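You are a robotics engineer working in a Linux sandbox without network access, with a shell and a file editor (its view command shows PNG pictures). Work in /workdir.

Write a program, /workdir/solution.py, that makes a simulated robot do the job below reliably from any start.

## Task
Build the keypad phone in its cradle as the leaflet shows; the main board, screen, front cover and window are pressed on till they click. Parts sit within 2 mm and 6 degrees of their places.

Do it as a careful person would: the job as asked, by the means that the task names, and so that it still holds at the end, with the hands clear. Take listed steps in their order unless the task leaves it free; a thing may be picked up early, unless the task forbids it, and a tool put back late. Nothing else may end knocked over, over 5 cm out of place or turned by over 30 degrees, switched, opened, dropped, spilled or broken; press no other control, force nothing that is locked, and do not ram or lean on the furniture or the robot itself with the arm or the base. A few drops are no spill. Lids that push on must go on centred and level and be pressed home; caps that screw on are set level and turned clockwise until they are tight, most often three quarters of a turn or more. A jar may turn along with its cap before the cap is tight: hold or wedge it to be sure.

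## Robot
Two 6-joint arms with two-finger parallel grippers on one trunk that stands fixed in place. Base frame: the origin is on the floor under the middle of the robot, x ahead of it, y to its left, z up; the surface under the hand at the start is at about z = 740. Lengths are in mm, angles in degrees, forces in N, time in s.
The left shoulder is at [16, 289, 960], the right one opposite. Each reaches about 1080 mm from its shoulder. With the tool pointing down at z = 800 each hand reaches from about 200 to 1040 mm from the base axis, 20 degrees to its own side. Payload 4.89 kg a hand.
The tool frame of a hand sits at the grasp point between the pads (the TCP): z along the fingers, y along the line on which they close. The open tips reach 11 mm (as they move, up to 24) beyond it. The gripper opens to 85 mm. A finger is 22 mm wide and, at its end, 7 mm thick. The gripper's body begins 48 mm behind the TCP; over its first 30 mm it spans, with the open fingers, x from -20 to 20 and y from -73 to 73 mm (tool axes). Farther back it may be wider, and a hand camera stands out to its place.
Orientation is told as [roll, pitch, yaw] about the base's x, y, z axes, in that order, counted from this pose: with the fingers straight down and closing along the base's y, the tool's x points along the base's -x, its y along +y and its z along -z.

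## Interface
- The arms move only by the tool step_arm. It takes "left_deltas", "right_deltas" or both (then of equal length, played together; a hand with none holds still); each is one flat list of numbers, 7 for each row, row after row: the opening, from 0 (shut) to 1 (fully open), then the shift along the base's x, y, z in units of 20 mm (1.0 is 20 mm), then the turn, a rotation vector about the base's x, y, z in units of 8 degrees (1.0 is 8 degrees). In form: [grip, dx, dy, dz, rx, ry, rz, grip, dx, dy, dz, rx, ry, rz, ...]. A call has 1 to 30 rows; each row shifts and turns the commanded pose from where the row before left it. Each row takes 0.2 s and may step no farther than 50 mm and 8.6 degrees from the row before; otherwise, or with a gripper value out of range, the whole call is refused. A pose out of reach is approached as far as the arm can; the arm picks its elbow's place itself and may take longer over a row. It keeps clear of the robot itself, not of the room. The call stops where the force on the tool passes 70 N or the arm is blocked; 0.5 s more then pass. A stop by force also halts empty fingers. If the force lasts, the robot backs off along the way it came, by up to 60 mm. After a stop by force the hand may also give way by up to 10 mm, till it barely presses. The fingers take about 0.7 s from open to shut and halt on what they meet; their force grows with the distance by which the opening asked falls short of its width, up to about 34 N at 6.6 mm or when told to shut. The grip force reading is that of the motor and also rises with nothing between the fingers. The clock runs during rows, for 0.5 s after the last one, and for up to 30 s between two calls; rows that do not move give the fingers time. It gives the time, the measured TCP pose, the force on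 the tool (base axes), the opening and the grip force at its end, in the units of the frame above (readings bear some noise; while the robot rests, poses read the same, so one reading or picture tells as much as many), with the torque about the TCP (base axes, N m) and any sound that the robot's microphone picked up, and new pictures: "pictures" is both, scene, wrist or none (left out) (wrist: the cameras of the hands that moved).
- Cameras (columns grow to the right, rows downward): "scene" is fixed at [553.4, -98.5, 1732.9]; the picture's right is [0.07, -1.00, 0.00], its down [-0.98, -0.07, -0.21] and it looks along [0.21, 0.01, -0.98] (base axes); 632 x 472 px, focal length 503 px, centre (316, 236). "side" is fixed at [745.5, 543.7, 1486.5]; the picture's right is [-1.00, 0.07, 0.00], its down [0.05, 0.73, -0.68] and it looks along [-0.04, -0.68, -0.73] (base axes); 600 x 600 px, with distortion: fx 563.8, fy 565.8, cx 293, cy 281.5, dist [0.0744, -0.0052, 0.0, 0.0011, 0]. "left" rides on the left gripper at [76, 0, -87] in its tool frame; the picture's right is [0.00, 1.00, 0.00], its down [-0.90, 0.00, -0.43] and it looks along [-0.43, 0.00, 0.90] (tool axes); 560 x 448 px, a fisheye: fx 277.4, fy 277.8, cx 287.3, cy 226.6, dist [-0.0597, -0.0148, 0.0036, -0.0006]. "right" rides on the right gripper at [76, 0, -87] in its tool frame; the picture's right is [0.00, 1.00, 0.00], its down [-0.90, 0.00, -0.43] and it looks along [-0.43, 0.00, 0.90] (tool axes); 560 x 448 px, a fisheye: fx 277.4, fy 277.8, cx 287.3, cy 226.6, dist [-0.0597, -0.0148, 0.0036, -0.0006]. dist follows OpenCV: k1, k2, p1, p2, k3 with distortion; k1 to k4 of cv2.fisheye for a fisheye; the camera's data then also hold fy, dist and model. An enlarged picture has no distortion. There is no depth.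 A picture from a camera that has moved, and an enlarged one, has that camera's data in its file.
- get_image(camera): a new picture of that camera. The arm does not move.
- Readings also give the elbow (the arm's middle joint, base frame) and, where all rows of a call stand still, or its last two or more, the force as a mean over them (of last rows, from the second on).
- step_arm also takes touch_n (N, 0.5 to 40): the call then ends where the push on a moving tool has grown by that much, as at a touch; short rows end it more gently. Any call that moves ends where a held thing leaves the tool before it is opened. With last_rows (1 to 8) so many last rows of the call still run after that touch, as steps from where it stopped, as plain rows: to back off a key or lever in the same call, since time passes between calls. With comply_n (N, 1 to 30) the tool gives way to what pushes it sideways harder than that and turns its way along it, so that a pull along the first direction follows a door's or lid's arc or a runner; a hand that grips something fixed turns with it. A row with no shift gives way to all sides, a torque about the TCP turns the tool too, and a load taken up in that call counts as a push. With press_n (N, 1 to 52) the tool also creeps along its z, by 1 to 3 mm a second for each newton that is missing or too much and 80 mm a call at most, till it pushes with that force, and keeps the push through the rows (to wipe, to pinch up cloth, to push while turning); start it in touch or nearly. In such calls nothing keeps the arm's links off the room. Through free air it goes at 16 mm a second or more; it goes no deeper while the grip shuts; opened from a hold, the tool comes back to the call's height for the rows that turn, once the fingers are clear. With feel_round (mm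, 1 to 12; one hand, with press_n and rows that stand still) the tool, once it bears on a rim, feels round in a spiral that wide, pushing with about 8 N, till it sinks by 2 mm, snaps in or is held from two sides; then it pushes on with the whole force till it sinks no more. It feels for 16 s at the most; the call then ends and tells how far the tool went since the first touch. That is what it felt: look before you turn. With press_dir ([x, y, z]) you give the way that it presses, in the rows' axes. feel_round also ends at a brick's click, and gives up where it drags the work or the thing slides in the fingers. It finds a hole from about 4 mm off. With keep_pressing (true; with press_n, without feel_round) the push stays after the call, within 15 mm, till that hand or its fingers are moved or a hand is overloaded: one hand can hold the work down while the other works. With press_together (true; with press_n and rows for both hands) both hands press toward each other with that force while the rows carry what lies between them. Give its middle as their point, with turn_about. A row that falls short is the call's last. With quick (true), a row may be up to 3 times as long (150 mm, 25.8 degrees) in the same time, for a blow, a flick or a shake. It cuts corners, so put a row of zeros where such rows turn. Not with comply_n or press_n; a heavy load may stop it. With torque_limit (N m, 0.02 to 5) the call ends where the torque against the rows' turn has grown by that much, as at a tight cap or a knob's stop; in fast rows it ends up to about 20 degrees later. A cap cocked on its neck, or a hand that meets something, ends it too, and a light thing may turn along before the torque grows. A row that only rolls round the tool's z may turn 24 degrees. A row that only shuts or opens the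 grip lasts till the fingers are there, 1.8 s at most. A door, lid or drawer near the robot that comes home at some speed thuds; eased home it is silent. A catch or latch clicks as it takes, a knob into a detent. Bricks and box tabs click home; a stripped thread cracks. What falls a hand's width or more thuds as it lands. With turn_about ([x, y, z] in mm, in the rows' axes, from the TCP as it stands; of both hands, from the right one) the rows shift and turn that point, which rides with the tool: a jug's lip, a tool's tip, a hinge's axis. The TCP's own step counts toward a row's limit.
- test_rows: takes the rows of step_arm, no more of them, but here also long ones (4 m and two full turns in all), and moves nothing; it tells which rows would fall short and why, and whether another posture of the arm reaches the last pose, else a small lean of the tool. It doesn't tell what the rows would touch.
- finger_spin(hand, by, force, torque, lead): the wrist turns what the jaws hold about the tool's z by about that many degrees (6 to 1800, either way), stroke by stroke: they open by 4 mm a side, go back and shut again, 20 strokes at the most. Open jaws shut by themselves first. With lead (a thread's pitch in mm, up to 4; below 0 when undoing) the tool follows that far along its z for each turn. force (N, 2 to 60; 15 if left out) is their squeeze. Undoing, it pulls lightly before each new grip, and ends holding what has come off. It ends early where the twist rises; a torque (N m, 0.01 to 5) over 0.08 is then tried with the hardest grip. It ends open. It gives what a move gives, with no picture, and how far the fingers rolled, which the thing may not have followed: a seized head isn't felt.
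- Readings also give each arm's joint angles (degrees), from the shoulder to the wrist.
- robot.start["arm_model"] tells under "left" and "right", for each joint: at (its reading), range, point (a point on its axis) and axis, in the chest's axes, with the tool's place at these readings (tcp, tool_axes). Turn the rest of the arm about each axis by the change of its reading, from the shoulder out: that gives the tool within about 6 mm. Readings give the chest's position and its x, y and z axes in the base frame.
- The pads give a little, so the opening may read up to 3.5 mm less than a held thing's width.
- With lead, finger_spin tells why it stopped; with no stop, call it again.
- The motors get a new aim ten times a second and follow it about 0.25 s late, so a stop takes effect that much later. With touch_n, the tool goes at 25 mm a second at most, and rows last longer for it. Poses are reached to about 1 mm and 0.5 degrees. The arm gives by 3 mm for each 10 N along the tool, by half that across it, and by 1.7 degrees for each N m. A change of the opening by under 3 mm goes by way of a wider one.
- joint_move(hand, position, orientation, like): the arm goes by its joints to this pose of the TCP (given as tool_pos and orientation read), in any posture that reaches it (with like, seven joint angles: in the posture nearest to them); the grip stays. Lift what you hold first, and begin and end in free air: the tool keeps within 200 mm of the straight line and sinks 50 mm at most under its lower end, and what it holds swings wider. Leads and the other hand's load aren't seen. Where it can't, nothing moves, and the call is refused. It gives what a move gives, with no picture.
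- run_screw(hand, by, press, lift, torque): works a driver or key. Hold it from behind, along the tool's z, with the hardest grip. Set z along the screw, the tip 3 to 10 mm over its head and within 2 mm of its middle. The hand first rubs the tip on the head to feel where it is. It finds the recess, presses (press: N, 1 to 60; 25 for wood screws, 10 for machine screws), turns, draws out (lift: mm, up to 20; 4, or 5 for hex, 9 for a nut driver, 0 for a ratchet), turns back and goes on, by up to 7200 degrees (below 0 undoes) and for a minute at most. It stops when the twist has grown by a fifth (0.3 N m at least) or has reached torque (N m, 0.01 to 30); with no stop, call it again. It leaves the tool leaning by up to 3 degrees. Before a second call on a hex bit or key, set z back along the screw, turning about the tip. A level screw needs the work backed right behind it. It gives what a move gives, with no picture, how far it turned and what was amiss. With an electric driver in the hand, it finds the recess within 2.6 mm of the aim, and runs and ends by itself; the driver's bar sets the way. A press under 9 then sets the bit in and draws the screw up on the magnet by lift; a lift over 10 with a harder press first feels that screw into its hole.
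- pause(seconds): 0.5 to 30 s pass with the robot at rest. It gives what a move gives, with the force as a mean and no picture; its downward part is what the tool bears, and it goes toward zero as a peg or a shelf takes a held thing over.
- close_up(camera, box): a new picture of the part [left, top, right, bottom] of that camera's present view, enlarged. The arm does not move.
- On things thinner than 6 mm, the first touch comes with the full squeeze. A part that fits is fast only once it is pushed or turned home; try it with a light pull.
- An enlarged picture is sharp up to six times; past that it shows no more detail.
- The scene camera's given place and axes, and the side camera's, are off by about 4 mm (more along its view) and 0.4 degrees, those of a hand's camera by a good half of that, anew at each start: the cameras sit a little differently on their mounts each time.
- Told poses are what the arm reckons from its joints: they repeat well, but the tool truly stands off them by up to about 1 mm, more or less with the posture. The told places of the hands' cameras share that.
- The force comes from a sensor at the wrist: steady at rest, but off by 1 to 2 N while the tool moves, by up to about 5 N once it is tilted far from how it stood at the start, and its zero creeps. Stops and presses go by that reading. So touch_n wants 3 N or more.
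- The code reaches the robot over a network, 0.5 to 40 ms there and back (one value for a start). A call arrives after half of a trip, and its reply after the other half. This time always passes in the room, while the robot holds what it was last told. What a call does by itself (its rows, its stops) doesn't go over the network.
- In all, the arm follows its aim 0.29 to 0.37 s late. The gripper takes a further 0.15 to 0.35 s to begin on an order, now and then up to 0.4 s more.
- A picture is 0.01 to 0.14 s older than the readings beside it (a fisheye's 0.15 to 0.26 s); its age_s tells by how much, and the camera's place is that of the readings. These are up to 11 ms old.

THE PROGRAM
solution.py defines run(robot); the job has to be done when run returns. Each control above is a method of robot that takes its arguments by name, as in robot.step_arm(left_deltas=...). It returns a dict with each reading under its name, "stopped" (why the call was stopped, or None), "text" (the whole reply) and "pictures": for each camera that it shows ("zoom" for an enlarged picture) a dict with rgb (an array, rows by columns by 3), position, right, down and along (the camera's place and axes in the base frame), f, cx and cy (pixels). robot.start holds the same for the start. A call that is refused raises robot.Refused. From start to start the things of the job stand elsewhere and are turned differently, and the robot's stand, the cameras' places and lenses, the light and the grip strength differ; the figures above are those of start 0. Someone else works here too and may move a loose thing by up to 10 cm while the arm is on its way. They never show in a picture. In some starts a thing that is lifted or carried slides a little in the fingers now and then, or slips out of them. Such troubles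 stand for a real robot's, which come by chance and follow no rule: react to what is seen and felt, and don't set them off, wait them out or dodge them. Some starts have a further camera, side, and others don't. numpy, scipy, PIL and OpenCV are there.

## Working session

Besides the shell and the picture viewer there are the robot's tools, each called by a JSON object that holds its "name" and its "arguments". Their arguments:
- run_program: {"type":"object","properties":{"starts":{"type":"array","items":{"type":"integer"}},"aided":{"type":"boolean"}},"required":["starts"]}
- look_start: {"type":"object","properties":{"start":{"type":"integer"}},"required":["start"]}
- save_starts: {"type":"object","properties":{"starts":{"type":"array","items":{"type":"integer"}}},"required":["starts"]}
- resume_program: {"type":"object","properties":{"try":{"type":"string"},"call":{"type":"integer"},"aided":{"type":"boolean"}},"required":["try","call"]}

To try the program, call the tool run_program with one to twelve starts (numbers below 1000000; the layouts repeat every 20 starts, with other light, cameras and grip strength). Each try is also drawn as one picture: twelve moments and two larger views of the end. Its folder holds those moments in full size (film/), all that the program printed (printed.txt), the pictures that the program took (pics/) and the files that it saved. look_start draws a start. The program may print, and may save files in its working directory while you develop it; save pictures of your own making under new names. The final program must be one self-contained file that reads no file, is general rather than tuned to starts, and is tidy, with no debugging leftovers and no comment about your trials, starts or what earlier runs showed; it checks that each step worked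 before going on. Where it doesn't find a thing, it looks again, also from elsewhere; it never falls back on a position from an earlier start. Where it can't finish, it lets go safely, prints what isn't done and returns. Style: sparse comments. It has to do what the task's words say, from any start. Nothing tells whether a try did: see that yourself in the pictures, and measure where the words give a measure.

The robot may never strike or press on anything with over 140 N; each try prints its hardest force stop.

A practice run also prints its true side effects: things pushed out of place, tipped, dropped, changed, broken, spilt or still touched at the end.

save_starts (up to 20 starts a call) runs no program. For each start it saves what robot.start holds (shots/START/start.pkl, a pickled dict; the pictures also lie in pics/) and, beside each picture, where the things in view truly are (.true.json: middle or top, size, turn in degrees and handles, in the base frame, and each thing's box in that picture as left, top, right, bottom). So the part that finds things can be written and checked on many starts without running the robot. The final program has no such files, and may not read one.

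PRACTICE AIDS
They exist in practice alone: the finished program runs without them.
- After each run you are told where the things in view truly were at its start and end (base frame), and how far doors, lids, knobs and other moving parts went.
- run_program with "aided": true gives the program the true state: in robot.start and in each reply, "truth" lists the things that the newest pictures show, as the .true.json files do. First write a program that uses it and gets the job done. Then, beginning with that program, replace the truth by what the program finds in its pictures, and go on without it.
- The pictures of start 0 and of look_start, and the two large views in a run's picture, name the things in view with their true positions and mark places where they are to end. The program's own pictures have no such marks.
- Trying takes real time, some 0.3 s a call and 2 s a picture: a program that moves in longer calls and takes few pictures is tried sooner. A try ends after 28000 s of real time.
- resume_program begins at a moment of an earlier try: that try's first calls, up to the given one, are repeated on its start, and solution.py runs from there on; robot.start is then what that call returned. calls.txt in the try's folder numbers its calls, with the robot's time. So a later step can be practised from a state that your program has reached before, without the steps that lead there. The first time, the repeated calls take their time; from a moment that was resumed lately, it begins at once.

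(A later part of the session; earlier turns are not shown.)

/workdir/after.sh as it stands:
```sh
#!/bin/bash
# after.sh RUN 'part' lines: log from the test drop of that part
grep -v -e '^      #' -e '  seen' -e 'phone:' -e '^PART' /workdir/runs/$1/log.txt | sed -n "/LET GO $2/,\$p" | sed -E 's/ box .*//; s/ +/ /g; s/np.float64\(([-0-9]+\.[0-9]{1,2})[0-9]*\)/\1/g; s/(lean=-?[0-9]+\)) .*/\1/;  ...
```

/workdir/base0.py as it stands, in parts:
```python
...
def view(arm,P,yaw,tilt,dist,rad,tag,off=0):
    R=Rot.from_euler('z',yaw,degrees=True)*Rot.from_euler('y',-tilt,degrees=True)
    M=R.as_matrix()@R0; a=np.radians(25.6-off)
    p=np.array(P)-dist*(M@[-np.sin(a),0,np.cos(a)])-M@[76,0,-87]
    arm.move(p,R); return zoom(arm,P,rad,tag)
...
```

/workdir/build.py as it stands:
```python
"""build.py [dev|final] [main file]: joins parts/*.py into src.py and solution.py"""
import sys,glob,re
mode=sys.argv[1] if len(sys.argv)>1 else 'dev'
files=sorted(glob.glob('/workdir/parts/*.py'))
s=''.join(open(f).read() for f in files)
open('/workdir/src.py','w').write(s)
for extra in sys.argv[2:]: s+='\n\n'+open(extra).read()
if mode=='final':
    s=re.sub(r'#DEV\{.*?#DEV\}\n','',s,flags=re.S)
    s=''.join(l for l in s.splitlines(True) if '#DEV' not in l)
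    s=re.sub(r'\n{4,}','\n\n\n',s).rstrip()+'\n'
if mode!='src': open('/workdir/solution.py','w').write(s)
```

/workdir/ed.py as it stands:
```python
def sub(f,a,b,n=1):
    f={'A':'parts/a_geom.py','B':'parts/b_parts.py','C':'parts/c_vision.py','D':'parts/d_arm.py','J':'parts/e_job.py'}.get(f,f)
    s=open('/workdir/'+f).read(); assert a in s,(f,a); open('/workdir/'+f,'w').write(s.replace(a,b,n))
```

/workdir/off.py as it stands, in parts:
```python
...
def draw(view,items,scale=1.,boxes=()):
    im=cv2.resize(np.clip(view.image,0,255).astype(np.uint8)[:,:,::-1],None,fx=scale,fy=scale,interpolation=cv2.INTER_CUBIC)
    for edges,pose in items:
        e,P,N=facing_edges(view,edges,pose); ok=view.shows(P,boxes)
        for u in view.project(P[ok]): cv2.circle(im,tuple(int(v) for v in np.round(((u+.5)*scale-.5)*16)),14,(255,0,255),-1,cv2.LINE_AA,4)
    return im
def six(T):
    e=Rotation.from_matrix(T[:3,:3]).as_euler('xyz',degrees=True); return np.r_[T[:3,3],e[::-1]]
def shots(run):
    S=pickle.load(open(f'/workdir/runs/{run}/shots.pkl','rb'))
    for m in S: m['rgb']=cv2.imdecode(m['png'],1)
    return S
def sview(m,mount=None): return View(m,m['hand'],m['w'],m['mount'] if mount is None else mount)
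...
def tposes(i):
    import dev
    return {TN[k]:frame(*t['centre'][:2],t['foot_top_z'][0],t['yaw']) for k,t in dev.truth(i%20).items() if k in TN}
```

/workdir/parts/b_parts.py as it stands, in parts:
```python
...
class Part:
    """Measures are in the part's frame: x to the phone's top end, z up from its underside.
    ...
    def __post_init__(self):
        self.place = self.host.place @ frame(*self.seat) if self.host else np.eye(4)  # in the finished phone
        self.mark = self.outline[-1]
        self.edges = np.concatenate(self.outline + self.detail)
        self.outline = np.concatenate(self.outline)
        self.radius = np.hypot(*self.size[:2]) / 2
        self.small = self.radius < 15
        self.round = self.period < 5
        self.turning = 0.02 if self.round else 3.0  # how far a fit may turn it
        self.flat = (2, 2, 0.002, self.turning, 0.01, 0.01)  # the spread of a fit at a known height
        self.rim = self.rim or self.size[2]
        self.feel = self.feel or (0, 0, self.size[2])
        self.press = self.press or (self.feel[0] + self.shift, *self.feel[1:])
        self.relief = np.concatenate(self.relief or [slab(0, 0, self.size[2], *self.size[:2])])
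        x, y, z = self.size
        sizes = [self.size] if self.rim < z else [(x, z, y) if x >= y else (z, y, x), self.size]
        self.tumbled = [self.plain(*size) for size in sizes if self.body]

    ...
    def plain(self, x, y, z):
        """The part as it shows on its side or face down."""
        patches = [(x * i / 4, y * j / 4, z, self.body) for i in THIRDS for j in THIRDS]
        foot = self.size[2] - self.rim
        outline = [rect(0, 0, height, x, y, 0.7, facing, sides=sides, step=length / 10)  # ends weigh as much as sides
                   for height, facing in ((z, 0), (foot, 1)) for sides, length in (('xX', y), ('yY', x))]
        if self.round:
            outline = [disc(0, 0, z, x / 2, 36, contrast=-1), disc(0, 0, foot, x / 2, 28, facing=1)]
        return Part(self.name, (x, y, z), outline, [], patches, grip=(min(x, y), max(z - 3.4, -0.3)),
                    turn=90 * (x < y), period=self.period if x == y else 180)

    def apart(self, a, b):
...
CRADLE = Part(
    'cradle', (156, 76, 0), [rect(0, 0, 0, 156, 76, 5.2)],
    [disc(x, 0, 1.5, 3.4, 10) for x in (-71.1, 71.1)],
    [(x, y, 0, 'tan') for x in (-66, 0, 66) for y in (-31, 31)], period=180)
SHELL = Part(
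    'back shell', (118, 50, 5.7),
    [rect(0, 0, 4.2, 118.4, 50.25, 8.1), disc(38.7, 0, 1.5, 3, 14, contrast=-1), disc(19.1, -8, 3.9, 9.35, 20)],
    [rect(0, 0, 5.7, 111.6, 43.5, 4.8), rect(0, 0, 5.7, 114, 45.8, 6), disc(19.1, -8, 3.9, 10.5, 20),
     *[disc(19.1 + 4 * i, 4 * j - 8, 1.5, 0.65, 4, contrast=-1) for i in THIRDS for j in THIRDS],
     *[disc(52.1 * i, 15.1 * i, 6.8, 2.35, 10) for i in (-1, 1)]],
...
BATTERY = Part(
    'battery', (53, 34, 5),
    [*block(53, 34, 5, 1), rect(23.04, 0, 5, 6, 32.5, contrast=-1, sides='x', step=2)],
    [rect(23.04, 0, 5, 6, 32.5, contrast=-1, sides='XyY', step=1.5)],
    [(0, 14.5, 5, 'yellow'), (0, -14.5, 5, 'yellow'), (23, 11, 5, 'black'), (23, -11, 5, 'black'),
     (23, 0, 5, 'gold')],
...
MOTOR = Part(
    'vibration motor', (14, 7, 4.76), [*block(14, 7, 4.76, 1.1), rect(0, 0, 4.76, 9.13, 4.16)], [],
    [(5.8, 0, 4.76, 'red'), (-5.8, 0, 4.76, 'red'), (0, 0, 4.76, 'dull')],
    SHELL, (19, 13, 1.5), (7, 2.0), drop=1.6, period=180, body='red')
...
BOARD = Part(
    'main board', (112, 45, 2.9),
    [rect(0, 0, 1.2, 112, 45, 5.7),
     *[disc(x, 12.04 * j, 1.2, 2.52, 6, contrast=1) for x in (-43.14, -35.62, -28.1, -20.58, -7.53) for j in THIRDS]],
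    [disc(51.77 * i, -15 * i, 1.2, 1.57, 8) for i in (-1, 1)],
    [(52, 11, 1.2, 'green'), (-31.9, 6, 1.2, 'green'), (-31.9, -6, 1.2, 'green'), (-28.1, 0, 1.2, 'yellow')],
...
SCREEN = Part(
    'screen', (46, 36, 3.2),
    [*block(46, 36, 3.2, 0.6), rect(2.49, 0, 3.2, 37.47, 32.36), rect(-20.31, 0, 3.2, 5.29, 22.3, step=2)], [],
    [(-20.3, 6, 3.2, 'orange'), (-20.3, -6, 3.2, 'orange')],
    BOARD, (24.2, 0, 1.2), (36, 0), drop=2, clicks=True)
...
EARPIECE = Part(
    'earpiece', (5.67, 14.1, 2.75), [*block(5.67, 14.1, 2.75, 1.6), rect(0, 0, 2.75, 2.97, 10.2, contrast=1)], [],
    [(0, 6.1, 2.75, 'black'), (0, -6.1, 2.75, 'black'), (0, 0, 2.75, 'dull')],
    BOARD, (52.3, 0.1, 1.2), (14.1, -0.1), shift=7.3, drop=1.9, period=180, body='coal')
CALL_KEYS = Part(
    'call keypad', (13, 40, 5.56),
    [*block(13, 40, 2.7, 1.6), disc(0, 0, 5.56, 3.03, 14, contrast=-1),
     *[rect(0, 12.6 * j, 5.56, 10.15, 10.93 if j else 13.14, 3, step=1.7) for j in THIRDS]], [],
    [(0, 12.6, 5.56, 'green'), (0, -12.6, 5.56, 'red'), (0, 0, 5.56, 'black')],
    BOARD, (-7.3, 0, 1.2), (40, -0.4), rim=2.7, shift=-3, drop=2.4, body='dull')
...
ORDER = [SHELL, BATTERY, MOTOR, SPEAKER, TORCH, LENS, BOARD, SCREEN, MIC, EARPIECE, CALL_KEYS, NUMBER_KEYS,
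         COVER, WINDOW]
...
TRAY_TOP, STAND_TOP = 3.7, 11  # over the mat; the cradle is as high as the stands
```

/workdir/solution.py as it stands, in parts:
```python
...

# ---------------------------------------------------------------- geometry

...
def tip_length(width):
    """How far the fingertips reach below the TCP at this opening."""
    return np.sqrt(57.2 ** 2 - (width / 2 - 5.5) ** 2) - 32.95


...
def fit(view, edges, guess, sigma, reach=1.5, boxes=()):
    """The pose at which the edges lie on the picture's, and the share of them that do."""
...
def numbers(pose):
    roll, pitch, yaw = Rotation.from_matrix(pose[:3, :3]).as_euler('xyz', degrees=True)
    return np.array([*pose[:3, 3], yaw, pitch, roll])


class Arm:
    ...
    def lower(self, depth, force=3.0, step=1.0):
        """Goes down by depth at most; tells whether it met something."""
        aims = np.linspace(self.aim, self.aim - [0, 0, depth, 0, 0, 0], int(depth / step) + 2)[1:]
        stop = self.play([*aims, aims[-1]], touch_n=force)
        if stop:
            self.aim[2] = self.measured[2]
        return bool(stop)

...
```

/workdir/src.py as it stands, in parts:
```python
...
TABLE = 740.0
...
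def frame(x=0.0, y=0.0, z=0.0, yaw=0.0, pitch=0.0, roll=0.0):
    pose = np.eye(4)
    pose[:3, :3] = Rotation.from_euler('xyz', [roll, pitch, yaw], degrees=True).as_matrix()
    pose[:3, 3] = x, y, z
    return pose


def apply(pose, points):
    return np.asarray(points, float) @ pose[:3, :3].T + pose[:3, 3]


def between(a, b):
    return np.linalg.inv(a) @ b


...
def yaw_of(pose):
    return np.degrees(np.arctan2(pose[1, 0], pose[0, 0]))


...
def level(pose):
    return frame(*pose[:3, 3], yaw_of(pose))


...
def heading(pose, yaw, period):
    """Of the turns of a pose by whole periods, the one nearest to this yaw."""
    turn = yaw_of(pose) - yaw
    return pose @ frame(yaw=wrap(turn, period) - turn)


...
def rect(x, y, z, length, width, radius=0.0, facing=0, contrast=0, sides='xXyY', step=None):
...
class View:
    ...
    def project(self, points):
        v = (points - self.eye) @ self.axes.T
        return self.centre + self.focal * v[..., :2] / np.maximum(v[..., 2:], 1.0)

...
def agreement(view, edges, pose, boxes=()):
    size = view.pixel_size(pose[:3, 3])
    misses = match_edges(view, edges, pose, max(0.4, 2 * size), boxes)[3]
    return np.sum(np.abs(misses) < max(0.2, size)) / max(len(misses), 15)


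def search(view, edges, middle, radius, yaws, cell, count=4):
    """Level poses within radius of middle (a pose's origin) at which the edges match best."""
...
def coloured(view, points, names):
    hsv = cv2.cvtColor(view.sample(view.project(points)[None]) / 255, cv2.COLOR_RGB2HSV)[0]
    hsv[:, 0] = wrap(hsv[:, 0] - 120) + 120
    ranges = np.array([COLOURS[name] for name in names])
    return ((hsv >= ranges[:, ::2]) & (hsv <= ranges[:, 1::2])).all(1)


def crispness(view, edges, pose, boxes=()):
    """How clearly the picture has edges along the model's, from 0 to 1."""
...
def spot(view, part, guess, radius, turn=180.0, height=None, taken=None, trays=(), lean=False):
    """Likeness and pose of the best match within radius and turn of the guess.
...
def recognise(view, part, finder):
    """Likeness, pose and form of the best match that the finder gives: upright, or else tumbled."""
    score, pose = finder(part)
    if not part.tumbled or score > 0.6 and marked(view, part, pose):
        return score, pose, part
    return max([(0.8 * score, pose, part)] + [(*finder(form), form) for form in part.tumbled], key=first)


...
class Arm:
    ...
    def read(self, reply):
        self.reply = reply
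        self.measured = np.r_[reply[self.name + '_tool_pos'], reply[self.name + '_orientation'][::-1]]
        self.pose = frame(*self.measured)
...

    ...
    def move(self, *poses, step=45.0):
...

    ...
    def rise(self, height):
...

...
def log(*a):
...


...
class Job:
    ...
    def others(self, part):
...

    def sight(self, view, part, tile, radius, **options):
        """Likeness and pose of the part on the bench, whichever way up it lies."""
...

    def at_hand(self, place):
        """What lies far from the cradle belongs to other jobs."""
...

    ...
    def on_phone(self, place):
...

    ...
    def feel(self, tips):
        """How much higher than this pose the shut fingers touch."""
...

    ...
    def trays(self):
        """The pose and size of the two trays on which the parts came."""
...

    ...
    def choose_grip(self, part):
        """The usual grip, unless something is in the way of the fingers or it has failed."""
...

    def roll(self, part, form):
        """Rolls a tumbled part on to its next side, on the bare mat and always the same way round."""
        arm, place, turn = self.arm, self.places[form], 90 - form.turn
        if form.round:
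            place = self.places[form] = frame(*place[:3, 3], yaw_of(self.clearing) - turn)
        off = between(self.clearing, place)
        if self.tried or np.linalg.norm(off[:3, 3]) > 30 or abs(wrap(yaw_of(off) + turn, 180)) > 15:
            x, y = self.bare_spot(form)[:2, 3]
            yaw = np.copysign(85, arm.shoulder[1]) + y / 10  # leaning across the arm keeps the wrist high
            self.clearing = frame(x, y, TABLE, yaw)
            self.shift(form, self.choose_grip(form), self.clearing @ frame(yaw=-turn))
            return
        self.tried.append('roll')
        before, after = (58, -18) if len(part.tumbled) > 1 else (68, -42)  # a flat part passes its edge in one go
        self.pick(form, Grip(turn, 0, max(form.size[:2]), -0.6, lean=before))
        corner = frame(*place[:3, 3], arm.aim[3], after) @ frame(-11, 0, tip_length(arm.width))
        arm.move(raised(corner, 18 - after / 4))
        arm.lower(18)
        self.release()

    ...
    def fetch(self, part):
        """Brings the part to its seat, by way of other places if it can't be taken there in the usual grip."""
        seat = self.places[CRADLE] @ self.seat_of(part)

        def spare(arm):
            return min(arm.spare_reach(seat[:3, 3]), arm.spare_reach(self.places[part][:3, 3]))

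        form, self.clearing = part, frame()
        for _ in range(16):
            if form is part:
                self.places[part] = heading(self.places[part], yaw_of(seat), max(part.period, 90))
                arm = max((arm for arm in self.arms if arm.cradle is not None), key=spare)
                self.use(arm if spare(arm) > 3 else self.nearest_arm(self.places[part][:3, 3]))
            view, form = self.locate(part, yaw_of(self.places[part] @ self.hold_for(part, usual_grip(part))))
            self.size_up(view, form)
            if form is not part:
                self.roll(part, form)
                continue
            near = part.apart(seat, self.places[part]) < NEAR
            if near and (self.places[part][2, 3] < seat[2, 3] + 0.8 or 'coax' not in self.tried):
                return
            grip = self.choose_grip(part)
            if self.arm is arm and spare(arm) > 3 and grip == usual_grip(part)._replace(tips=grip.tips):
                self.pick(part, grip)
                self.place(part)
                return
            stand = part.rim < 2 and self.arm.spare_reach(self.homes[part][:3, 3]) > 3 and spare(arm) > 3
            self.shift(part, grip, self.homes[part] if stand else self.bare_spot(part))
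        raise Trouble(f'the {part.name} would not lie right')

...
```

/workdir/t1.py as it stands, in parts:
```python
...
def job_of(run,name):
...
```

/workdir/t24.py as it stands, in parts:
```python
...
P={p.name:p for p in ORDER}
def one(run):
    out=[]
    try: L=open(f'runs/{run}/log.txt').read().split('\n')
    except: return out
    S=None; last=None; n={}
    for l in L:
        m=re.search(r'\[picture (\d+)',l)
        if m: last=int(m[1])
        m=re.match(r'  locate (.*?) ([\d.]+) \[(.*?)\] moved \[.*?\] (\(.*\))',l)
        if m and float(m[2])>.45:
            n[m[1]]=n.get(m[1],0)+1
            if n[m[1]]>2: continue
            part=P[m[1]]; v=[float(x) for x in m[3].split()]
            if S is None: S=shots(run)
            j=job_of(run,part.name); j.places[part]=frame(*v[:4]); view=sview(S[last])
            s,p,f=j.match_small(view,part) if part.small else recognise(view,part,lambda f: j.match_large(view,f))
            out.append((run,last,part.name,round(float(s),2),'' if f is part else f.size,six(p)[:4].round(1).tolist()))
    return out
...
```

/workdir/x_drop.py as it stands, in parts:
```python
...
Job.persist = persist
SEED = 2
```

```bash
cd /workdir && python3 - <<'E'
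s=open('t24.py').read()
s=s.replace("            j=job_of(run,part.name); j.places","            try: j=job_of(run,part.name)\n            except KeyError: continue\n            j.places").replace('Pool(6)','Pool(2)')
s=s.replace("def one(run):","""def plain_old(self,x,y,z):
    f=Part.plain(self,x,y,z)
    if not self.round:
        f.outline=f.edges=np.concatenate([rect(0, 0, z, x, y, 0.7), rect(0, 0, self.size[2]-self.rim, x, y, 0.7, facing=1)])
    return f
if sys.argv[1]=='old.pkl':
    for p in ORDER: p.tumbled=[plain_old(p,*f.size) for f in p.tumbled]
def one(run):""")
open('t24.py','w').write(s)
E
cat > cmp.py <<'E'
import pickle,numpy as np
for a,b in zip(*(pickle.load(open(f'/workdir/{n}.pkl','rb')) for n in ('old','new'))):
    print(a[0],a[1],a[2][:8],a[3],b[3],'' if a[4]==b[4] else ('FORM',a[4],b[4]),'' if np.abs(np.subtract(a[5],b[5])[:3]).max()<.5 else (a[5],b[5]))
E
python3 t24.py old.pkl; python3 t24.py new.pkl; python3 cmp.py
```

```text
043_start10 90 torch la 0.79 0.84  
043_start10 93 torch la 0.93 0.77  
043_start10 192 micropho 0.91 0.94  
043_start10 193 micropho 0.84 0.88  ([697.0, 219.3, 740.6, -53.9], [697.7, 220.2, 740.6, -54.4])
043_start10 222 earpiece 0.77 0.8  ([642.6, 225.5, 740.6, -83.2], [642.7, 224.9, 740.6, -83.4])
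043_start10 225 earpiece 0.73 0.74  
043_start14 48 vibratio 0.87 0.86  
043_start2 50 vibratio 0.83 0.79  
043_start2 54 vibratio 0.82 0.8  
043_start2 116 torch la 0.77 0.83  
043_start2 119 torch la 0.74 0.9  
043_start2 132 camera 0.68 0.67  
043_start2 133 camera 0.84 0.79  
043_start2 199 micropho 0.87 0.96  
043_start2 200 micropho 0.9 0.86  
043_start2 213 earpiece 0.77 0.77  ([576.1, 208.3, 744.3, 79.6], [576.9, 208.2, 744.3, 79.7])
043_start2 250 earpiece 0.6 0.17 ('FORM', (2.75, 14.1, 5.67), '') ([681.3, 185.0, 751.6, 71.3], [673.9, 180.7, 751.6, -20.8])
049_start0 141 earpiece 0.68 0.77  
049_start0 144 earpiece 0.59 0.68 ('FORM', (2.75, 14.1, 5.67), (5.67, 14.1, 2.75)) ([619.9, -98.5, 741.7, 84.4], [619.7, -99.7, 741.7, 86.3])
049_start11 61 vibratio 0.96 0.99  
049_start11 64 vibratio 0.96 0.99  
049_start11 90 torch la 0.94 0.99  
049_start11 93 torch la 0.95 0.99  
049_start16 59 vibratio 0.59 0.5  
049_start16 63 vibratio 0.59 0.52  
049_start16 233 call key 0.6 0.5  ([921.3, -130.2, 743.0, -4.3], [922.1, -128.8, 741.6, -4.4])
049_start16 244 call key 0.7 0.56  ([947.4, -134.7, 738.3, -6.6], [952.9, -128.7, 730.3, -6.8])
049_start3 64 loudspea 0.7 0.7  
049_start3 85 torch la 0.95 0.98  
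049_start3 88 torch la 0.96 0.99  
049_start3 109 camera 0.64 0.64  
049_start3 112 camera 0.95 0.95  
049_start6 154 micropho 0.89 0.89  
049_start6 157 micropho 0.94 0.92  
049_start8 56 vibratio 0.93 0.94  
049_start8 59 vibratio 0.97 0.97  
049_start8 161 earpiece 0.65 0.56  ([647.7, -241.3, 744.6, 3.2], [648.5, -233.1, 746.9, 2.7])
049_start8 163 earpiece 0.69 0.54  ([643.9, -249.2, 744.6, 3.4], [644.1, -254.0, 744.6, 3.4])
049_start8 198 call key 0.64 0.5  ([909.3, -79.2, 747.8, -171.4], [915.0, -83.3, 739.3, -173.0])
049_start8 199 call key 0.59 0.43  ([908.4, -69.8, 746.8, -171.2], [912.9, -84.0, 742.8, -173.4])
```

```bash
cd /workdir && cat > t25.py <<'E'
from t1 import *
ims=[]
for run,i,part,k,p in [('043_start2',250,EARPIECE,0,(681.3,185,751.6,71.3)),('049_start0',144,EARPIECE,0,(619.9,-98.5,741.7,84.4)),('049_start0',141,EARPIECE,0,None),('049_start16',59,MOTOR,0,None)]:
    v=sview(shots(run)[i]); im=draw(v,[(part.tumbled[k].outline,frame(*p))] if p else [],1)
    h,w=im.shape[:2]; ims.append(cv2.resize(im[h//2-130:h//2+130,w//2-130:w//2+130],(390,390)))
cv2.imwrite('v/a.png',np.hstack(ims))
E
python3 t25.py; ./after.sh 049_start0 earpiece 12
```

```text
 LET GO earpiece 306 mm before the seat of 307
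TROUBLE test drop <135> <136>
 seek earpiece 0.8 [ 700.8 149.3 746.9 -112.9 0 -0. ] 3 <137>
 locate earpiece 0.8 [702.7 147.8 745.3 65.7 0 0. ] 
 not felt
 grip [ 0 10.3 14.1 -0.6 6. 0 0. ] costs [1.5 1.6 1.8 2.0] usual 17.3 <138> <139>
 open fingers 0.6 [-10.6 -0.8 -23.4 -0.6 -0.1 -0.1 ] 
TROUBLE stopped in row 28 (right hand): the held thing left the tool <140>
 seek earpiece 0.8 [639.9 -39.1 747.2 119.3 0 0. ] 2 <141>
 locate earpiece 0.8 [643.5 -37.2 741.6 -60.1 0 -0. ] (5.6, 14.1, 2.75)
 felt -0.3 pose [643.6 -37.3 741.3 -60.1 0 -0. ] 0.92 <142>
 grip [90. 0 5.6 -0.3 9. 0 0. ] costs [0. 0.7 0.7 1.1] usual 0.0 <143>
```

View /workdir/v/a.png

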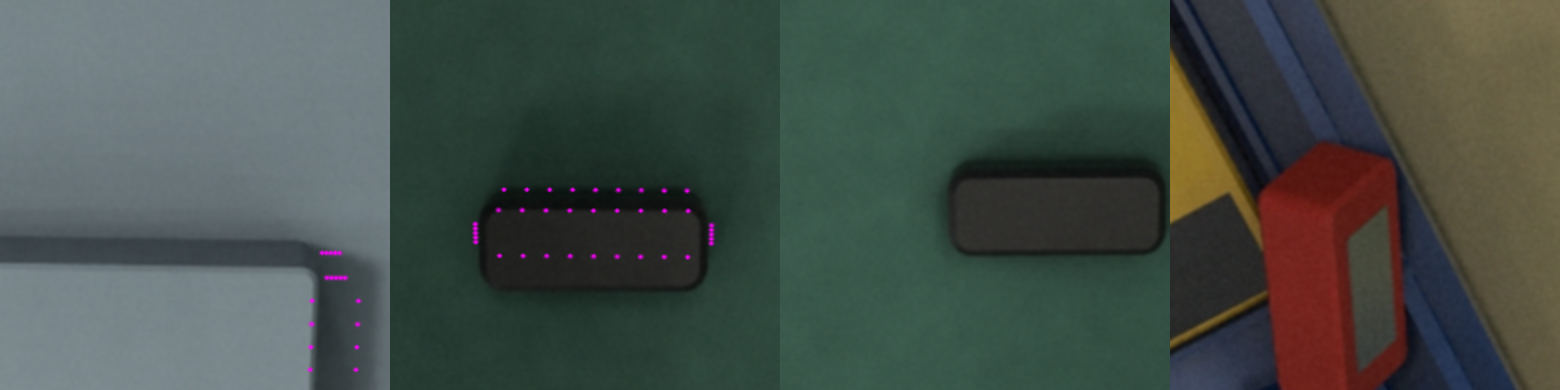

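```bash
cd /workdir && python3 - <<'E'
from ed import sub
sub('B','''        sizes = [self.size] if self.rim < z else [(x, z, y) if x >= y else (z, y, x), self.size]
        self.tumbled''','''        sizes = [self.size] if self.round else [(x, self.rim, y) if x >= y else (self.rim, y, x), self.size]
        self.tumbled''')
sub('B','''        foot = self.size[2] - self.rim
''','''        foot = z - self.rim if z == self.size[2] else 0
''')
sub('B','''grip=(min(x, y), max(z - 3.4, -0.3)),
                    turn=90 * (x < y), period=self.period if x == y else 180)''','''turn=90 * (x < y),
                    grip=(max(min(x, y), self.size[2]), max(z - 3.4, -0.3)), period=self.period if x == y else 180)''')
sub('J','''        before, after = (58, -18) if len(part.tumbled) > 1 else (68, -42)  # a flat part passes its edge in one go
''','''        flat = form.size == part.size and part.rim < part.size[2]  # it has to pass its thin edge in one go
        before, after = (68, -42) if flat else (58, -18)
''')
sub('J','''    def roll(self, part, form):''','''    def shove(self, part):
        """Pushes a part that leans on the cradle's side along by its low corner, so that one end comes free."""
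        place, arm = self.places[part], self.arm
        behind, low = np.sign(between(place, self.places[CRADLE])[0, 3]), -np.sign(place[2, 1])
        start = place @ frame(behind * (part.size[0] / 2 + 11), low * (part.size[1] / 2 - 6), 0, 90)
        self.feel(heading(level(start), 0, 180))
        arm.rise(1.5)
        stroke = frame(*-behind * 0.6 * part.radius * place[:2, 0])
        arm.move(stroke @ frame(*arm.aim), step=3.0)
        arm.rise(20)
        self.places[part], self.tried = stroke @ place, []

    def roll(self, part, form):''')
sub('J','''            grip = self.choose_grip(part)
            if self.arm is arm''','''            grip, place = self.choose_grip(part), self.places[part]
            if grip.tips > part.rim - 0.8 and abs(place[2, 1]) > 0.15 and not (part.small or self.on_phone(place)):
                self.shove(part)
                continue
            if self.arm is arm''')
E
python3 build.py src; cat > t26.py <<'E'
from t1 import *
j=job_of('049_start16','call keypad'); S=shots('049_start16'); last=frame(755,-25,760,-90)
for i,(x,y) in zip(range(205,214),((0, 0), (0, 1), (0, -1), (-1, 0), (1, 0), (1, 1), (-1, 1), (-1, -1), (1, -1))):
    tile = frame(last[0, 3] + 90 * x, last[1, 3] + 110 * y, TABLE + 8, yaw_of(last))
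    s,p=j.sight(sview(S[i]),CALL_KEYS,tile,100-CALL_KEYS.radius/2,height=3); print(i,round(s,2),six(p))
v=sview(S[205]); f=CALL_KEYS.tumbled[0]
s,p=spot(v,f,frame(756,-31,741,75),10,height=3); print(f.size,s,six(p),crispness(v,f.outline,p),agreement(v,f.outline,p),coloured(v,apply(p,[c[:3] for c in f.colours]),[c[3] for c in f.colours]))
im=draw(v,[(f.outline,p)],4); c=(v.project(p[:3,3])*4).astype(int); cv2.imwrite('v/a.png',im[c[1]-280:c[1]+280,c[0]-200:c[0]+200])
E
python3 t26.py
```

```text
205 0.73 [ 754.07  -29.99  748.18 -105.13    0.      0.  ]
206 0.0 [755.  85. 748. -90.   0.   0.]
207 0.59 [ 691.36 -193.58  746.65    0.71   -0.     -0.  ]
208 0.15 [749.61 -25.74 748.16 -89.73  -0.     0.  ]
209 0.84 [ 756.68  -30.87  742.04 -104.94    0.     -0.  ]
210 0.39 [924.42  37.93 747.82 -11.96   0.     0.  ]
211 0.0 [665.  85. 748. -90.   0.   0.]
212 0.43 [ 690.38 -190.65  746.79 -171.45    0.     -0.  ]
213 0.25 [ 912.53 -130.84  754.13  -14.3     0.      0.  ]
(2.7, 40, 13) 0.8843803715351898 [759.56 -31.72 735.68  74.82   0.     0.  ] 0.8830484662737165 0.8857142857142857 [ True  True  True  True  True  True  True  True  True]
```

View /workdir/v/a.png

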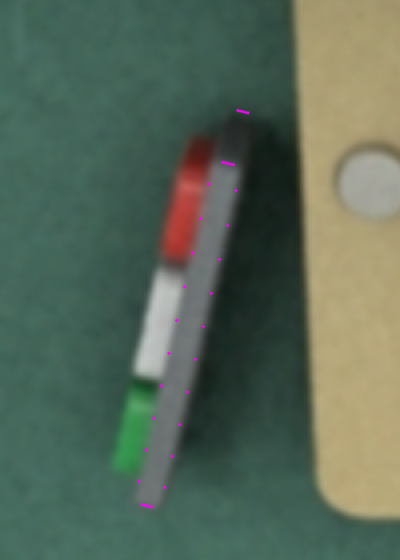

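```bash
cd /workdir && cat > t27.py <<'E'
from t1 import *
import glob
from multiprocessing import Pool
def one(run):
    S=pickle.load(open(f'/workdir/runs/{run}/shots.pkl','rb'))[:8]
    if len(S)<8 or S[0]['tag']!='survey': return
    for m in S: m['rgb']=cv2.imdecode(m['png'],1)
    st=pickle.load(open(f'runs/{run}/states.pkl','rb'))['back shell']; P={p.name:p for p in ORDER+[CRADLE]}
    j=Job.__new__(Job); j.places={p:st['places'][p.name] for p in (CRADLE,SHELL,BATTERY,BOARD,SCREEN)}; j.homes={}; j.built=[]; j.decoys=[]
    tiles=[frame(x, y, TABLE + 7, -90) for y in (330, 110, -110, -330) for x in (580,800)]
    M=[j.sight(sview(m),CALL_KEYS,t,125) for m,t in zip(S,tiles)]; tr=st['places']['call keypad']
    good=[s for s,p in M if np.linalg.norm((p-tr)[:2,3])<10]; bad=[s*j.at_hand(p) for s,p in M if np.linalg.norm((p-tr)[:2,3])>=10]
    return f'{run[4:]} {max(good,default=0):.2f}/{max(bad,default=0):.2f}'
if __name__=='__main__':
    runs=[d[5:] for d in sorted(glob.glob('runs/048_start*')+glob.glob('runs/049_start*')+glob.glob('runs/038_start*')+glob.glob('runs/043_start*'))]
    with Pool(2) as pool: print(' | '.join(str(r) for r in pool.map(one,runs)))
E
time python3 t27.py
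```

```text
start34 0.76/0.70 | start35 0.75/0.82 | start36 0.77/0.75 | start37 0.74/0.75 | start38 0.80/0.84 | start41 0.80/0.79 | start42 0.83/0.85 | start44 0.81/0.72 | start10 0.85/0.73 | start12 0.79/0.65 | start14 0.78/0.61 | start2 0.87/0.85 | start5 0.82/0.84 | start50 0.82/0.72 | start51 0.79/0.83 | start52 0.78/0.68 | start53 0.86/0.79 | start54 0.79/0.64 | start55 0.78/0.82 | start56 0.78/0.75 | start57 0.73/0.75 | start0 0.77/0.78 | start11 0.83/0.74 | start16 0.74/0.73 | start3 0.85/0.86 | start6 0.82/0.84 | start8 0.79/0.74
real	1m28.578s
user	2m35.704s
sys	0m7.026s
```

```bash
cd /workdir && python3 - <<'E'
from ed import sub
sub('B','''        sizes = [self.size] if self.round else [(x, self.rim, y) if x >= y else (self.rim, y, x), self.size]
''','''        sizes = [self.size] if self.rim < z else [(x, z, y) if x >= y else (z, y, x), self.size]
''')
sub('B','''        foot = z - self.rim if z == self.size[2] else 0
''','''        foot = self.size[2] - self.rim
''')
sub('B','''turn=90 * (x < y),
                    grip=(max(min(x, y), self.size[2]), max(z - 3.4, -0.3)), period=self.period if x == y else 180)''','''grip=(min(x, y), max(z - 3.4, -0.3)),
                    turn=90 * (x < y), period=self.period if x == y else 180)''')
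sub('J','''        flat = form.size == part.size and part.rim < part.size[2]  # it has to pass its thin edge in one go
        before, after = (68, -42) if flat else (58, -18)
''','''        before, after = (58, -18) if len(part.tumbled) > 1 else (68, -42)  # a flat part passes its edge in one go
''')
E
python3 build.py src; python3 t27.py
```

```text
start34 0.76/0.64 | start35 0.75/0.69 | start36 0.77/0.75 | start37 0.74/0.66 | start38 0.80/0.84 | start41 0.80/0.68 | start42 0.83/0.80 | start44 0.81/0.72 | start10 0.85/0.68 | start12 0.79/0.61 | start14 0.78/0.61 | start2 0.87/0.78 | start5 0.82/0.74 | start50 0.82/0.67 | start51 0.79/0.73 | start52 0.78/0.60 | start53 0.86/0.79 | start54 0.79/0.64 | start55 0.78/0.74 | start56 0.78/0.75 | start57 0.73/0.67 | start0 0.77/0.78 | start11 0.83/0.74 | start16 0.74/0.73 | start3 0.85/0.78 | start6 0.82/0.84 | start8 0.79/0.74
```

```bash
cd /workdir && cat > t28.py <<'E'
from t1 import *
ims=[]
f=CALL_KEYS.tumbled[0]; old=np.concatenate([rect(0, 0, 5.56, 13, 40, 0.7), rect(0, 0, 2.86, 13, 40, 0.7, facing=1)]); new=f.outline
for run in ('038_start38','049_start0','049_start6','038_start42','048_start53','049_start3'):
    S=shots(run)[:8]
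    st=pickle.load(open(f'runs/{run}/states.pkl','rb'))['back shell']
    j=Job.__new__(Job); j.places={p:st['places'][p.name] for p in (CRADLE,SHELL,BATTERY,BOARD,SCREEN)}; j.homes={}; j.built=[]; j.decoys=[]
    tiles=[frame(x, y, TABLE + 7, -90) for y in (330, 110, -110, -330) for x in (580,800)]; tr=st['places']['call keypad']
    for o in (old,new):
        f.outline=f.edges=o
        M=[(*j.sight(sview(m),CALL_KEYS,t,125),m) for m,t in zip(S,tiles)]
        s,p,m=max([x for x in M if np.linalg.norm((x[1]-tr)[:2,3])>=10 and j.at_hand(x[1])],key=first)
        print(run,round(s,2),six(p)[:4])
    v=sview(m); im=draw(v,[(f.outline,p)],3); c=(v.project(p[:3,3])*3).astype(int); ims.append(cv2.getRectSubPix(im,(250,250),tuple(map(float,c))))
cv2.imwrite('v/a.png',np.hstack(ims))
E
python3 t28.py
```

```text
038_start38 0.64 [ 870.1   269.82  747.36 -173.95]
038_start38 0.84 [ 765.99 -188.38  746.41 -101.06]
049_start0 0.71 [ 681.24  238.51  746.51 -114.82]
049_start0 0.78 [ 779.2  -222.02  747.69 -101.86]
049_start6 0.76 [ 772.39   86.59  747.05 -175.19]
049_start6 0.84 [ 925.38 -260.33  747.61  -92.54]
038_start42 0.75 [686.39 416.3  746.57 -89.51]
038_start42 0.8 [ 610.   -199.15  747.83  -88.64]
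048_start53 0.69 [ 600.26  296.93  746.99 -175.86]
048_start53 0.79 [ 612.98 -230.66  747.18  -98.  ]
049_start3 0.65 [ 558.67 -255.4   746.54 -106.1 ]
049_start3 0.78 [ 642.8  -237.22  747.64  -15.31]
```

View /workdir/v/a.png

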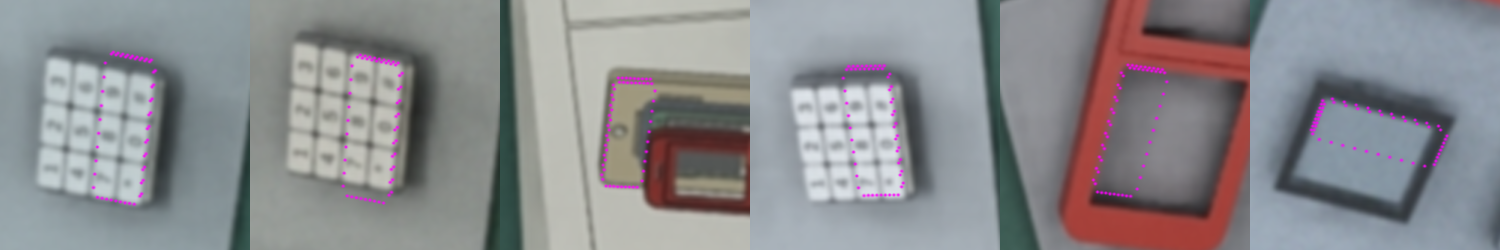

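```bash
cd /workdir && python3 - <<'E'
from ed import sub
sub('J','''        """Likeness and pose of the part on the bench, whichever way up it lies."""
''','''        """Likeness and pose of the part on the bench; one that has been seen before may have tumbled since."""
''')
sub('J','''        options['taken'] = [*self.others(part).items(), *stands, *((part, place) for place in self.decoys[-3:])]
        return recognise(view, part, lambda form: spot(view, form, tile, radius, trays=self.trays(), **options))[:2]
''','''        taken = [*self.others(part).items(), *stands, *((part, place) for place in self.decoys[-3:])]
        finder = partial(spot, view, guess=tile, radius=radius, taken=taken, trays=self.trays(), **options)
        return recognise(view, part, finder)[:2] if part in self.places else finder(part)
''')
sub('A','from itertools import product','from functools import partial\nfrom itertools import product')
sub('J','np.linalg.norm((pose - last)[:2, 3]) - 100) / 500','np.linalg.norm((pose - last)[:2, 3]) - 50) / 600')
E
python3 build.py src; python3 t27.py; cat > t29.py <<'E'
from t1 import *
import glob,re
from multiprocessing import Pool
src.log=lambda *a: None
def one(run):
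    L=open(f'runs/{run}/log.txt').read().split('\n')
    k=[i for i,l in enumerate(L) if l.startswith('  kit')]
    if not k: return run
    pic=int([re.search(r'picture (\d+)',l)[1] for l in L[:k[0]] if '[picture' in l][-1])
    old=[float(re.search(r' ([\d.]+) \[',L[i])[1]) for i in k]
    m=pickle.load(open(f'/workdir/runs/{run}/shots.pkl','rb'))[pic]; m['rgb']=cv2.imdecode(m['png'],1)
    j=job_of(run,'back shell'); small=[p for p in ORDER if p.small]; tp=tposes(int(run.split('start')[1]))
    for p in small: j.places.pop(p,None); j.homes.pop(p,None)
    tray=j.trays()[0][0]; tile=frame(*tray[:2, 3], TABLE + STAND_TOP + 0.5); out=[]
    for p,o in zip(small,old):
        s,pose=j.sight(sview(m),p,tile,95,height=.5)
        if s>.65: j.places[p]=j.homes[p]=pose
        d=np.linalg.norm((pose-tp[p])[:2,3]) if p in tp else -1
        out.append(f'{s:.2f}'+('' if abs(s-o)<.03 else f'({o})')+('' if 0<=d<5 else f'!{d:.0f}'))
    return run[4:]+' '+' '.join(out)
if __name__=='__main__':
    runs=[d[5:] for d in sorted(glob.glob('runs/048_start*')+glob.glob('runs/049_start*')+glob.glob('runs/043_start*'))]
    with Pool(2) as pool: print('\n'.join(str(r) for r in pool.map(one,runs)))
E
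python3 t29.py
```

```text
start34 0.76/0.22 | start35 0.75/0.11 | start36 0.77/0.10 | start37 0.74/0.28 | start38 0.80/0.24 | start41 0.80/0.50 | start42 0.83/0.41 | start44 0.81/0.25 | start10 0.85/0.27 | start12 0.79/0.12 | start14 0.78/0.08 | start2 0.87/0.37 | start5 0.82/0.42 | start50 0.82/0.26 | start51 0.79/0.30 | start52 0.78/0.08 | start53 0.86/0.09 | start54 0.79/0.09 | start55 0.78/0.11 | start56 0.78/0.10 | start57 0.73/0.29 | start0 0.77/0.10 | start11 0.83/0.45 | start16 0.74/0.10 | start3 0.85/0.45 | start6 0.82/0.20 | start8 0.79/0.32
start10 0.95 0.92 0.89 0.86 0.88 0.93
start12 0.94 0.93 0.83 0.79 0.88 0.92
start14 0.94 0.91 0.89 0.83 0.78 0.80
start2 0.95 0.94 0.93 0.85 0.97 0.94
start5 0.96 0.95 0.92 0.90 0.90 0.95
start50 0.96 0.93 0.91 0.85 0.88 0.94
start51 0.93 0.91 0.90 0.82 0.83 0.86
start52 0.97 0.95 0.88 0.86 0.92 0.95
start53 0.96 0.94 0.92 0.88 0.89 0.94
start54 0.97 0.94 0.97 0.89 0.94 0.88
start55 0.93 0.90 0.92 0.85 0.94 0.93
start56 0.97 0.93 0.91 0.89 0.88!-1 0.93
start57 0.96 0.92 0.89 0.85 0.89!-1 0.94
start0 0.91 0.91 0.88 0.80 0.95 0.85
start11 0.97 0.95 0.96 0.90 0.90 0.94
start16 0.94 0.90 0.88 0.84 0.86!-1 0.93
start3 0.96 0.93 0.91 0.88 0.88 0.94
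start6 0.96 0.93 0.87 0.85 0.91 0.95
start8 0.97 0.94 0.92 0.86 0.91 0.97
```

```bash
cd /workdir && python3 redo.py 049_start11 'main board' 1
```

```text
049_start11 call 474 main board
```

{"name": "resume_program", "arguments": {"try": "049_start11", "call": 474, "aided": true}}

```text
start 11: the program ran to its end; ended at 1165 s after 94 calls; force stops 0; side effects: none; picture: runs/050_start11/film.png
truly, at the start (base frame, mm): back shell middle [777.0, 119.0, 745.0], turned -89.0 degrees; slim battery middle [702.0, 326.0, 754.0], turned -74.0 degrees; round loudspeaker middle [634.0, 345.0, 754.0], turned -74.0 degrees; vibration motor middle [645.0, 309.0, 754.0], turned -74.0 degrees; square camera middle [656.0, 271.0, 754.0], turned -74.0 degrees; torch lamp middle [586.0, 331.0, 754.0], turned -74.0 degrees; earpiece middle [597.0, 295.0, 753.0], turned -74.0 degrees; microphone middle [608.0, 257.0, 753.0], turned -74.0 degrees; number keypad middle [670.0, -123.0, 754.0], turned -96.0 degrees; call keypad middle [737.0, -208.0, 754.0], turned -96.0 degrees; main board middle [536.0, 277.0, 752.0], turned -74.0 degrees; small screen middle [744.0, -139.0, 753.0], turned -96.0 degrees; front cover middle [552.0, -161.0, 749.0], turned -136.0 degrees; screen window middle [663.0, -191.0, 752.0], turned -96.0 degrees; small parts board middle [618.0, 301.0, 745.0], turned -74.0 degrees; fascia parts board middle [656.0, -158.0, 745.0], turned -96.0 degrees
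truly, at the end (base frame, mm): back shell middle [691.0, 60.0, 757.0], turned -90.0 degrees; slim battery middle [691.0, 82.0, 756.0], turned -90.0 degrees; round loudspeaker middle [683.0, 41.0, 756.0], turned -65.0 degrees; vibration motor middle [704.0, 41.0, 756.0], turned 90.0 degrees; square camera middle [691.0, 22.0, 756.0], turned -90.0 degrees; torch lamp middle [691.0, 9.0, 756.0], turned 88.0 degrees; earpiece middle [597.0, 295.0, 753.0], turned -74.0 degrees; microphone middle [608.0, 257.0, 753.0], turned -74.0 degrees; number keypad middle [670.0, -123.0, 754.0], turned -96.0 degrees; call keypad middle [737.0, -208.0, 754.0], turned -96.0 degrees; main board middle [691.0, 60.0, 761.0], turned -90.0 degrees; small screen middle [690.0, 36.0, 762.0], turned -90.0 degrees; front cover middle [552.0, -161.0, 749.0], turned -136.0 degrees; screen window middle [663.0, -191.0, 752.0], turned -96.0 degrees; button cap middle [588.0, 515.0, 756.0], turned -90.0 degrees; charge display middle [655.0, 485.0, 754.0], turned -90.0 degrees
```

```bash
cd /workdir && ./after.sh 050_start11 'main board' 24; python3 redo.py 049_start8 'earpiece' 0
```

```text
 LET GO main board <0>
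 changes [([689.7 , 59.7, 760.2])] <1>
 seek main board 0.8 [641.1 93.5 746.5 -85.7 -0.3 17.9] 3 <2>
 locate main board 0.8 [640.7 93.0 747.7 -86.1 -0.8 19.8 ] 
 felt 0.1 pose [640.7 93.0 747.8 -86.1 -0.8 19.8 ] 0.91
 grip [ 0 -56.4 42.2 0.5 6. 0 -20. ] costs [7. 7.3 7.7 7.8] usual 13.5 <3>
 locate main board 0.8 [641.3 124.0 747.4 -88.2 -0.4 20.5 ] 
 felt 0.1 pose [641.3 124.0 747.5 -88.2 -0.4 20.5 ] 0.93
 grip [ 0 -23.5 42.0 0.5 6. 32. -21. ] costs [5.0 5.2 5.3 5.6] usual 13.82 <4>
 locate main board 0.8 [643.3 155.1 747.5 -90.3 -3.6 14.5] 
 felt 0.3 pose [643.3 155.2 747.9 -90.3 -3.6 14.5] 0.88
 grip [ 0 0. 43.4 -1.5 6. 0 -15. ] costs [1.5 2.0 2.0 2.0] usual 6.38 <5>
 open fingers 0.8 [ 0.1 -0.0 -20.1 -179.9 0.2 -0.1]  <6>
 locate main board 0.9 [538.6 277.2 750.8 107.8 0 0. ] 
 felt -0.3 pose [538.7 277.1 750.5 107.9 0 0. ] 0.96
 grip [ 0 0. 45. -3.2 9. 0 0. ] costs [0. 0.7 0.9 0.9] usual 0.0 <7>
 open fingers 0.9 [ 0.4 -0.0 -18.3 179.8 0 0.1 ]  <8>
 in hand 0.9 [-0.6 0.1 0.5 -0.0 0.2 0.9] w 45.2 9.3 <9> <10>
 in hand 0.8 [-0.2 0.0 0.2 -0.1 0.5 0.9] w 45.2 9.3
 DOWN main board False [ 0.2 0.1 2.8 -0.1 -0.3 -0.2] F [1.1 0.1 2. ] <11>
 INSPECT main board 0.7 0.9 [-0.4 0.2 -0.0]
 HEARD snap 540
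 TAP main board 0.3 True
 press 8 0.1 [-0.6 1.1 7.2] True <12>
049_start8 call 600 earpiece
```

{"name": "resume_program", "arguments": {"try": "049_start8", "call": 600, "aided": true}}

```text
start 8: the program ran to its end; ended at 1329 s after 31 calls; force stops 0; side effects: none; picture: runs/051_start8/film.png
truly, at the start (base frame, mm): back shell middle [591.0, 2.0, 745.0], turned -13.0 degrees; slim battery middle [771.0, 147.0, 754.0], turned -92.0 degrees; round loudspeaker middle [712.0, 186.0, 754.0], turned -92.0 degrees; vibration motor middle [711.0, 149.0, 754.0], turned -92.0 degrees; square camera middle [709.0, 109.0, 754.0], turned -92.0 degrees; torch lamp middle [662.0, 188.0, 754.0], turned -92.0 degrees; earpiece middle [661.0, 150.0, 753.0], turned -92.0 degrees; microphone middle [659.0, 110.0, 753.0], turned -92.0 degrees; number keypad middle [662.0, -180.0, 754.0], turned -87.0 degrees; call keypad middle [742.0, -254.0, 754.0], turned -87.0 degrees; main board middle [598.0, 152.0, 752.0], turned -92.0 degrees; small screen middle [737.0, -184.0, 753.0], turned -87.0 degrees; front cover middle [583.0, -236.0, 749.0], turned 72.0 degrees; screen window middle [666.0, -248.0, 752.0], turned -87.0 degrees; fascia parts board middle [654.0, -217.0, 745.0], turned -87.0 degrees; small parts board middle [683.0, 149.0, 745.0], turned -92.0 degrees
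truly, at the end (base frame, mm): back shell middle [740.0, -40.0, 757.0], turned -90.0 degrees; slim battery middle [740.0, -17.0, 756.0], turned -90.0 degrees; round loudspeaker middle [732.0, -59.0, 756.0], turned -89.0 degrees; vibration motor middle [754.0, -59.0, 756.0], turned 90.0 degrees; square camera middle [740.0, -78.0, 756.0], turned -90.0 degrees; torch lamp middle [740.0, -90.0, 756.0], turned -90.0 degrees; earpiece middle [740.0, -92.0, 762.0], turned -90.0 degrees; microphone middle [736.0, 13.0, 762.0], turned -90.0 degrees; number keypad middle [662.0, -180.0, 754.0], turned -87.0 degrees; call keypad middle [742.0, -254.0, 754.0], turned -87.0 degrees; main board middle [740.0, -40.0, 761.0], turned -90.0 degrees; small screen middle [740.0, -64.0, 762.0], turned -90.0 degrees; front cover middle [583.0, -236.0, 749.0], turned 72.0 degrees; screen window middle [666.0, -248.0, 752.0], turned -87.0 degrees; button cap middle [638.0, 415.0, 756.0], turned -90.0 degrees; power bank lid middle [620.0, 640.0, 747.0], turned -90.0 degrees
```

```bash
cd /workdir && cp -r parts parts_051 && python3 build.py final && wc solution.py && awk 'length>120{print FILENAME": "FNR": "length}' solution.py; python3 - <<'E'
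import ast,re,collections
s=open('/workdir/solution.py').read(); t=ast.parse(s)
names=collections.Counter(re.findall(r'[A-Za-z_]\w*',s))
print('once:',[n for n,c in names.items() if c==1 and re.search(r'(def |class |import |self\.|^)'+n+r'\b',s,flags=re.M)])
for f in ast.walk(t):
    if isinstance(f,ast.FunctionDef):
        st={n.id for n in ast.walk(f) if isinstance(n,ast.Name) and isinstance(n.ctx,ast.Store)}|{a.arg for a in f.args.args}
        ld={n.id for n in ast.walk(f) if isinstance(n,ast.Name) and isinstance(n.ctx,ast.Load)}
        if st-ld-{'_','self'}: print(f.name,st-ld-{'_','self'})
L=s.split('\n')
for i,l in enumerate(L):
    if l.startswith('# ------'): print(i,repr(L[i-3:i]))
E
tail -22 solution.py
```

```text
 1369  8841 68482 solution.py
solution.py: 468: 121
once: ['numpy', '__post_init__', '__eq__', '__hash__', 'tip_height', 'run']
size_up {'share'}
place {'touched'}
coax {'excess'}
18 ['first = itemgetter(0)', '', '']
107 ['    return [rect(0, 0, height, length, width, radius), rect(0, 0, 0, length, width, radius, facing=1)]', '', '']
280 ['TRAY_TOP, STAND_TOP = 3.7, 11  # over the mat; the cradle is as high as the stands', '', '']
554 ['    return max([(0.8 * score, pose, part)] + [(*finder(form), form) for form in part.tumbled], key=first)', '', '']
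720 ['    return point + radius * disc(0, 0, 0, 1, 12)[:, :3]', '', '']

    def clear_hands(self):
        for arm in sorted(self.arms, key=lambda arm: arm is not self.arm):
            with suppress(Trouble):
                if arm.held is not None:
                    arm.lower(40)
                    arm.held = None
                    arm.set_opening(arm.width + 6)
                    arm.back_off(15)
            with suppress(Trouble):
                arm.park()


def run(robot):
    job = Job(robot)
    try:
        job.build()
    except (Trouble, robot.Refused) as trouble:
        print(f'Stopped: {trouble}.')
    job.clear_hands()
    left = [part.name for part in ORDER if part not in job.built]
    print(f'Not built in: {", ".join(left)}.' if left else 'The phone is built.')
```

```bash
cd /workdir && python3 - <<'E'
from ed import sub
sub('D','''    @property
    def tip_height(self):
        return self.measured[2] - tip_length(self.width)

''','')
sub('J',"round(arm.tip_height - apply(seat, part.press)[2], 2)","round(arm.measured[2] - tip_length(arm.width) - apply(seat, part.press)[2], 2)")
sub('J',"self.places[part], share = fit(view, part.edges, frame(*ray * excess / ray[2]) @ pose, part.flat)","self.places[part] = fit(view, part.edges, frame(*ray * excess / ray[2]) @ pose, part.flat)[0]")
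sub('J',"numbers(self.places[part]), round(share, 2))  #DEV","numbers(self.places[part]))  #DEV")
sub('J',"        touched = arm.lower(part.hover - part.drop)","        arm.lower(part.hover - part.drop)")
sub('J',"            touched = arm.lower(arm.aim[2] - goal[2])","            arm.lower(arm.aim[2] - goal[2])")
sub('J',"part.name, touched, numbers","part.name, numbers")
sub('J',"        excess = self.feel(frame(*start, yaw + turn))","        self.feel(frame(*start, yaw + turn))")
sub('J',"numbers(off), 'excess', round(excess, 2))","numbers(off))")
sub('C','''    return ((across - along) / (across + along + (5 + 4 * view.noise) ** 2))[seen].sum() / max(seen.sum(), len(seen) / 3)
''','''    clearness = (across - along) / (across + along + (5 + 4 * view.noise) ** 2)
    return clearness[seen].sum() / max(seen.sum(), len(seen) / 3)
''')
E
sed -i 's/^SEED = 2/SEED = 3/' x_drop.py; python3 build.py final && awk 'length>120{print FILENAME": "FNR": "length}' solution.py; python3 build.py dev x_drop.py && python3 -c "import solution"
```

```text
(no output)
```

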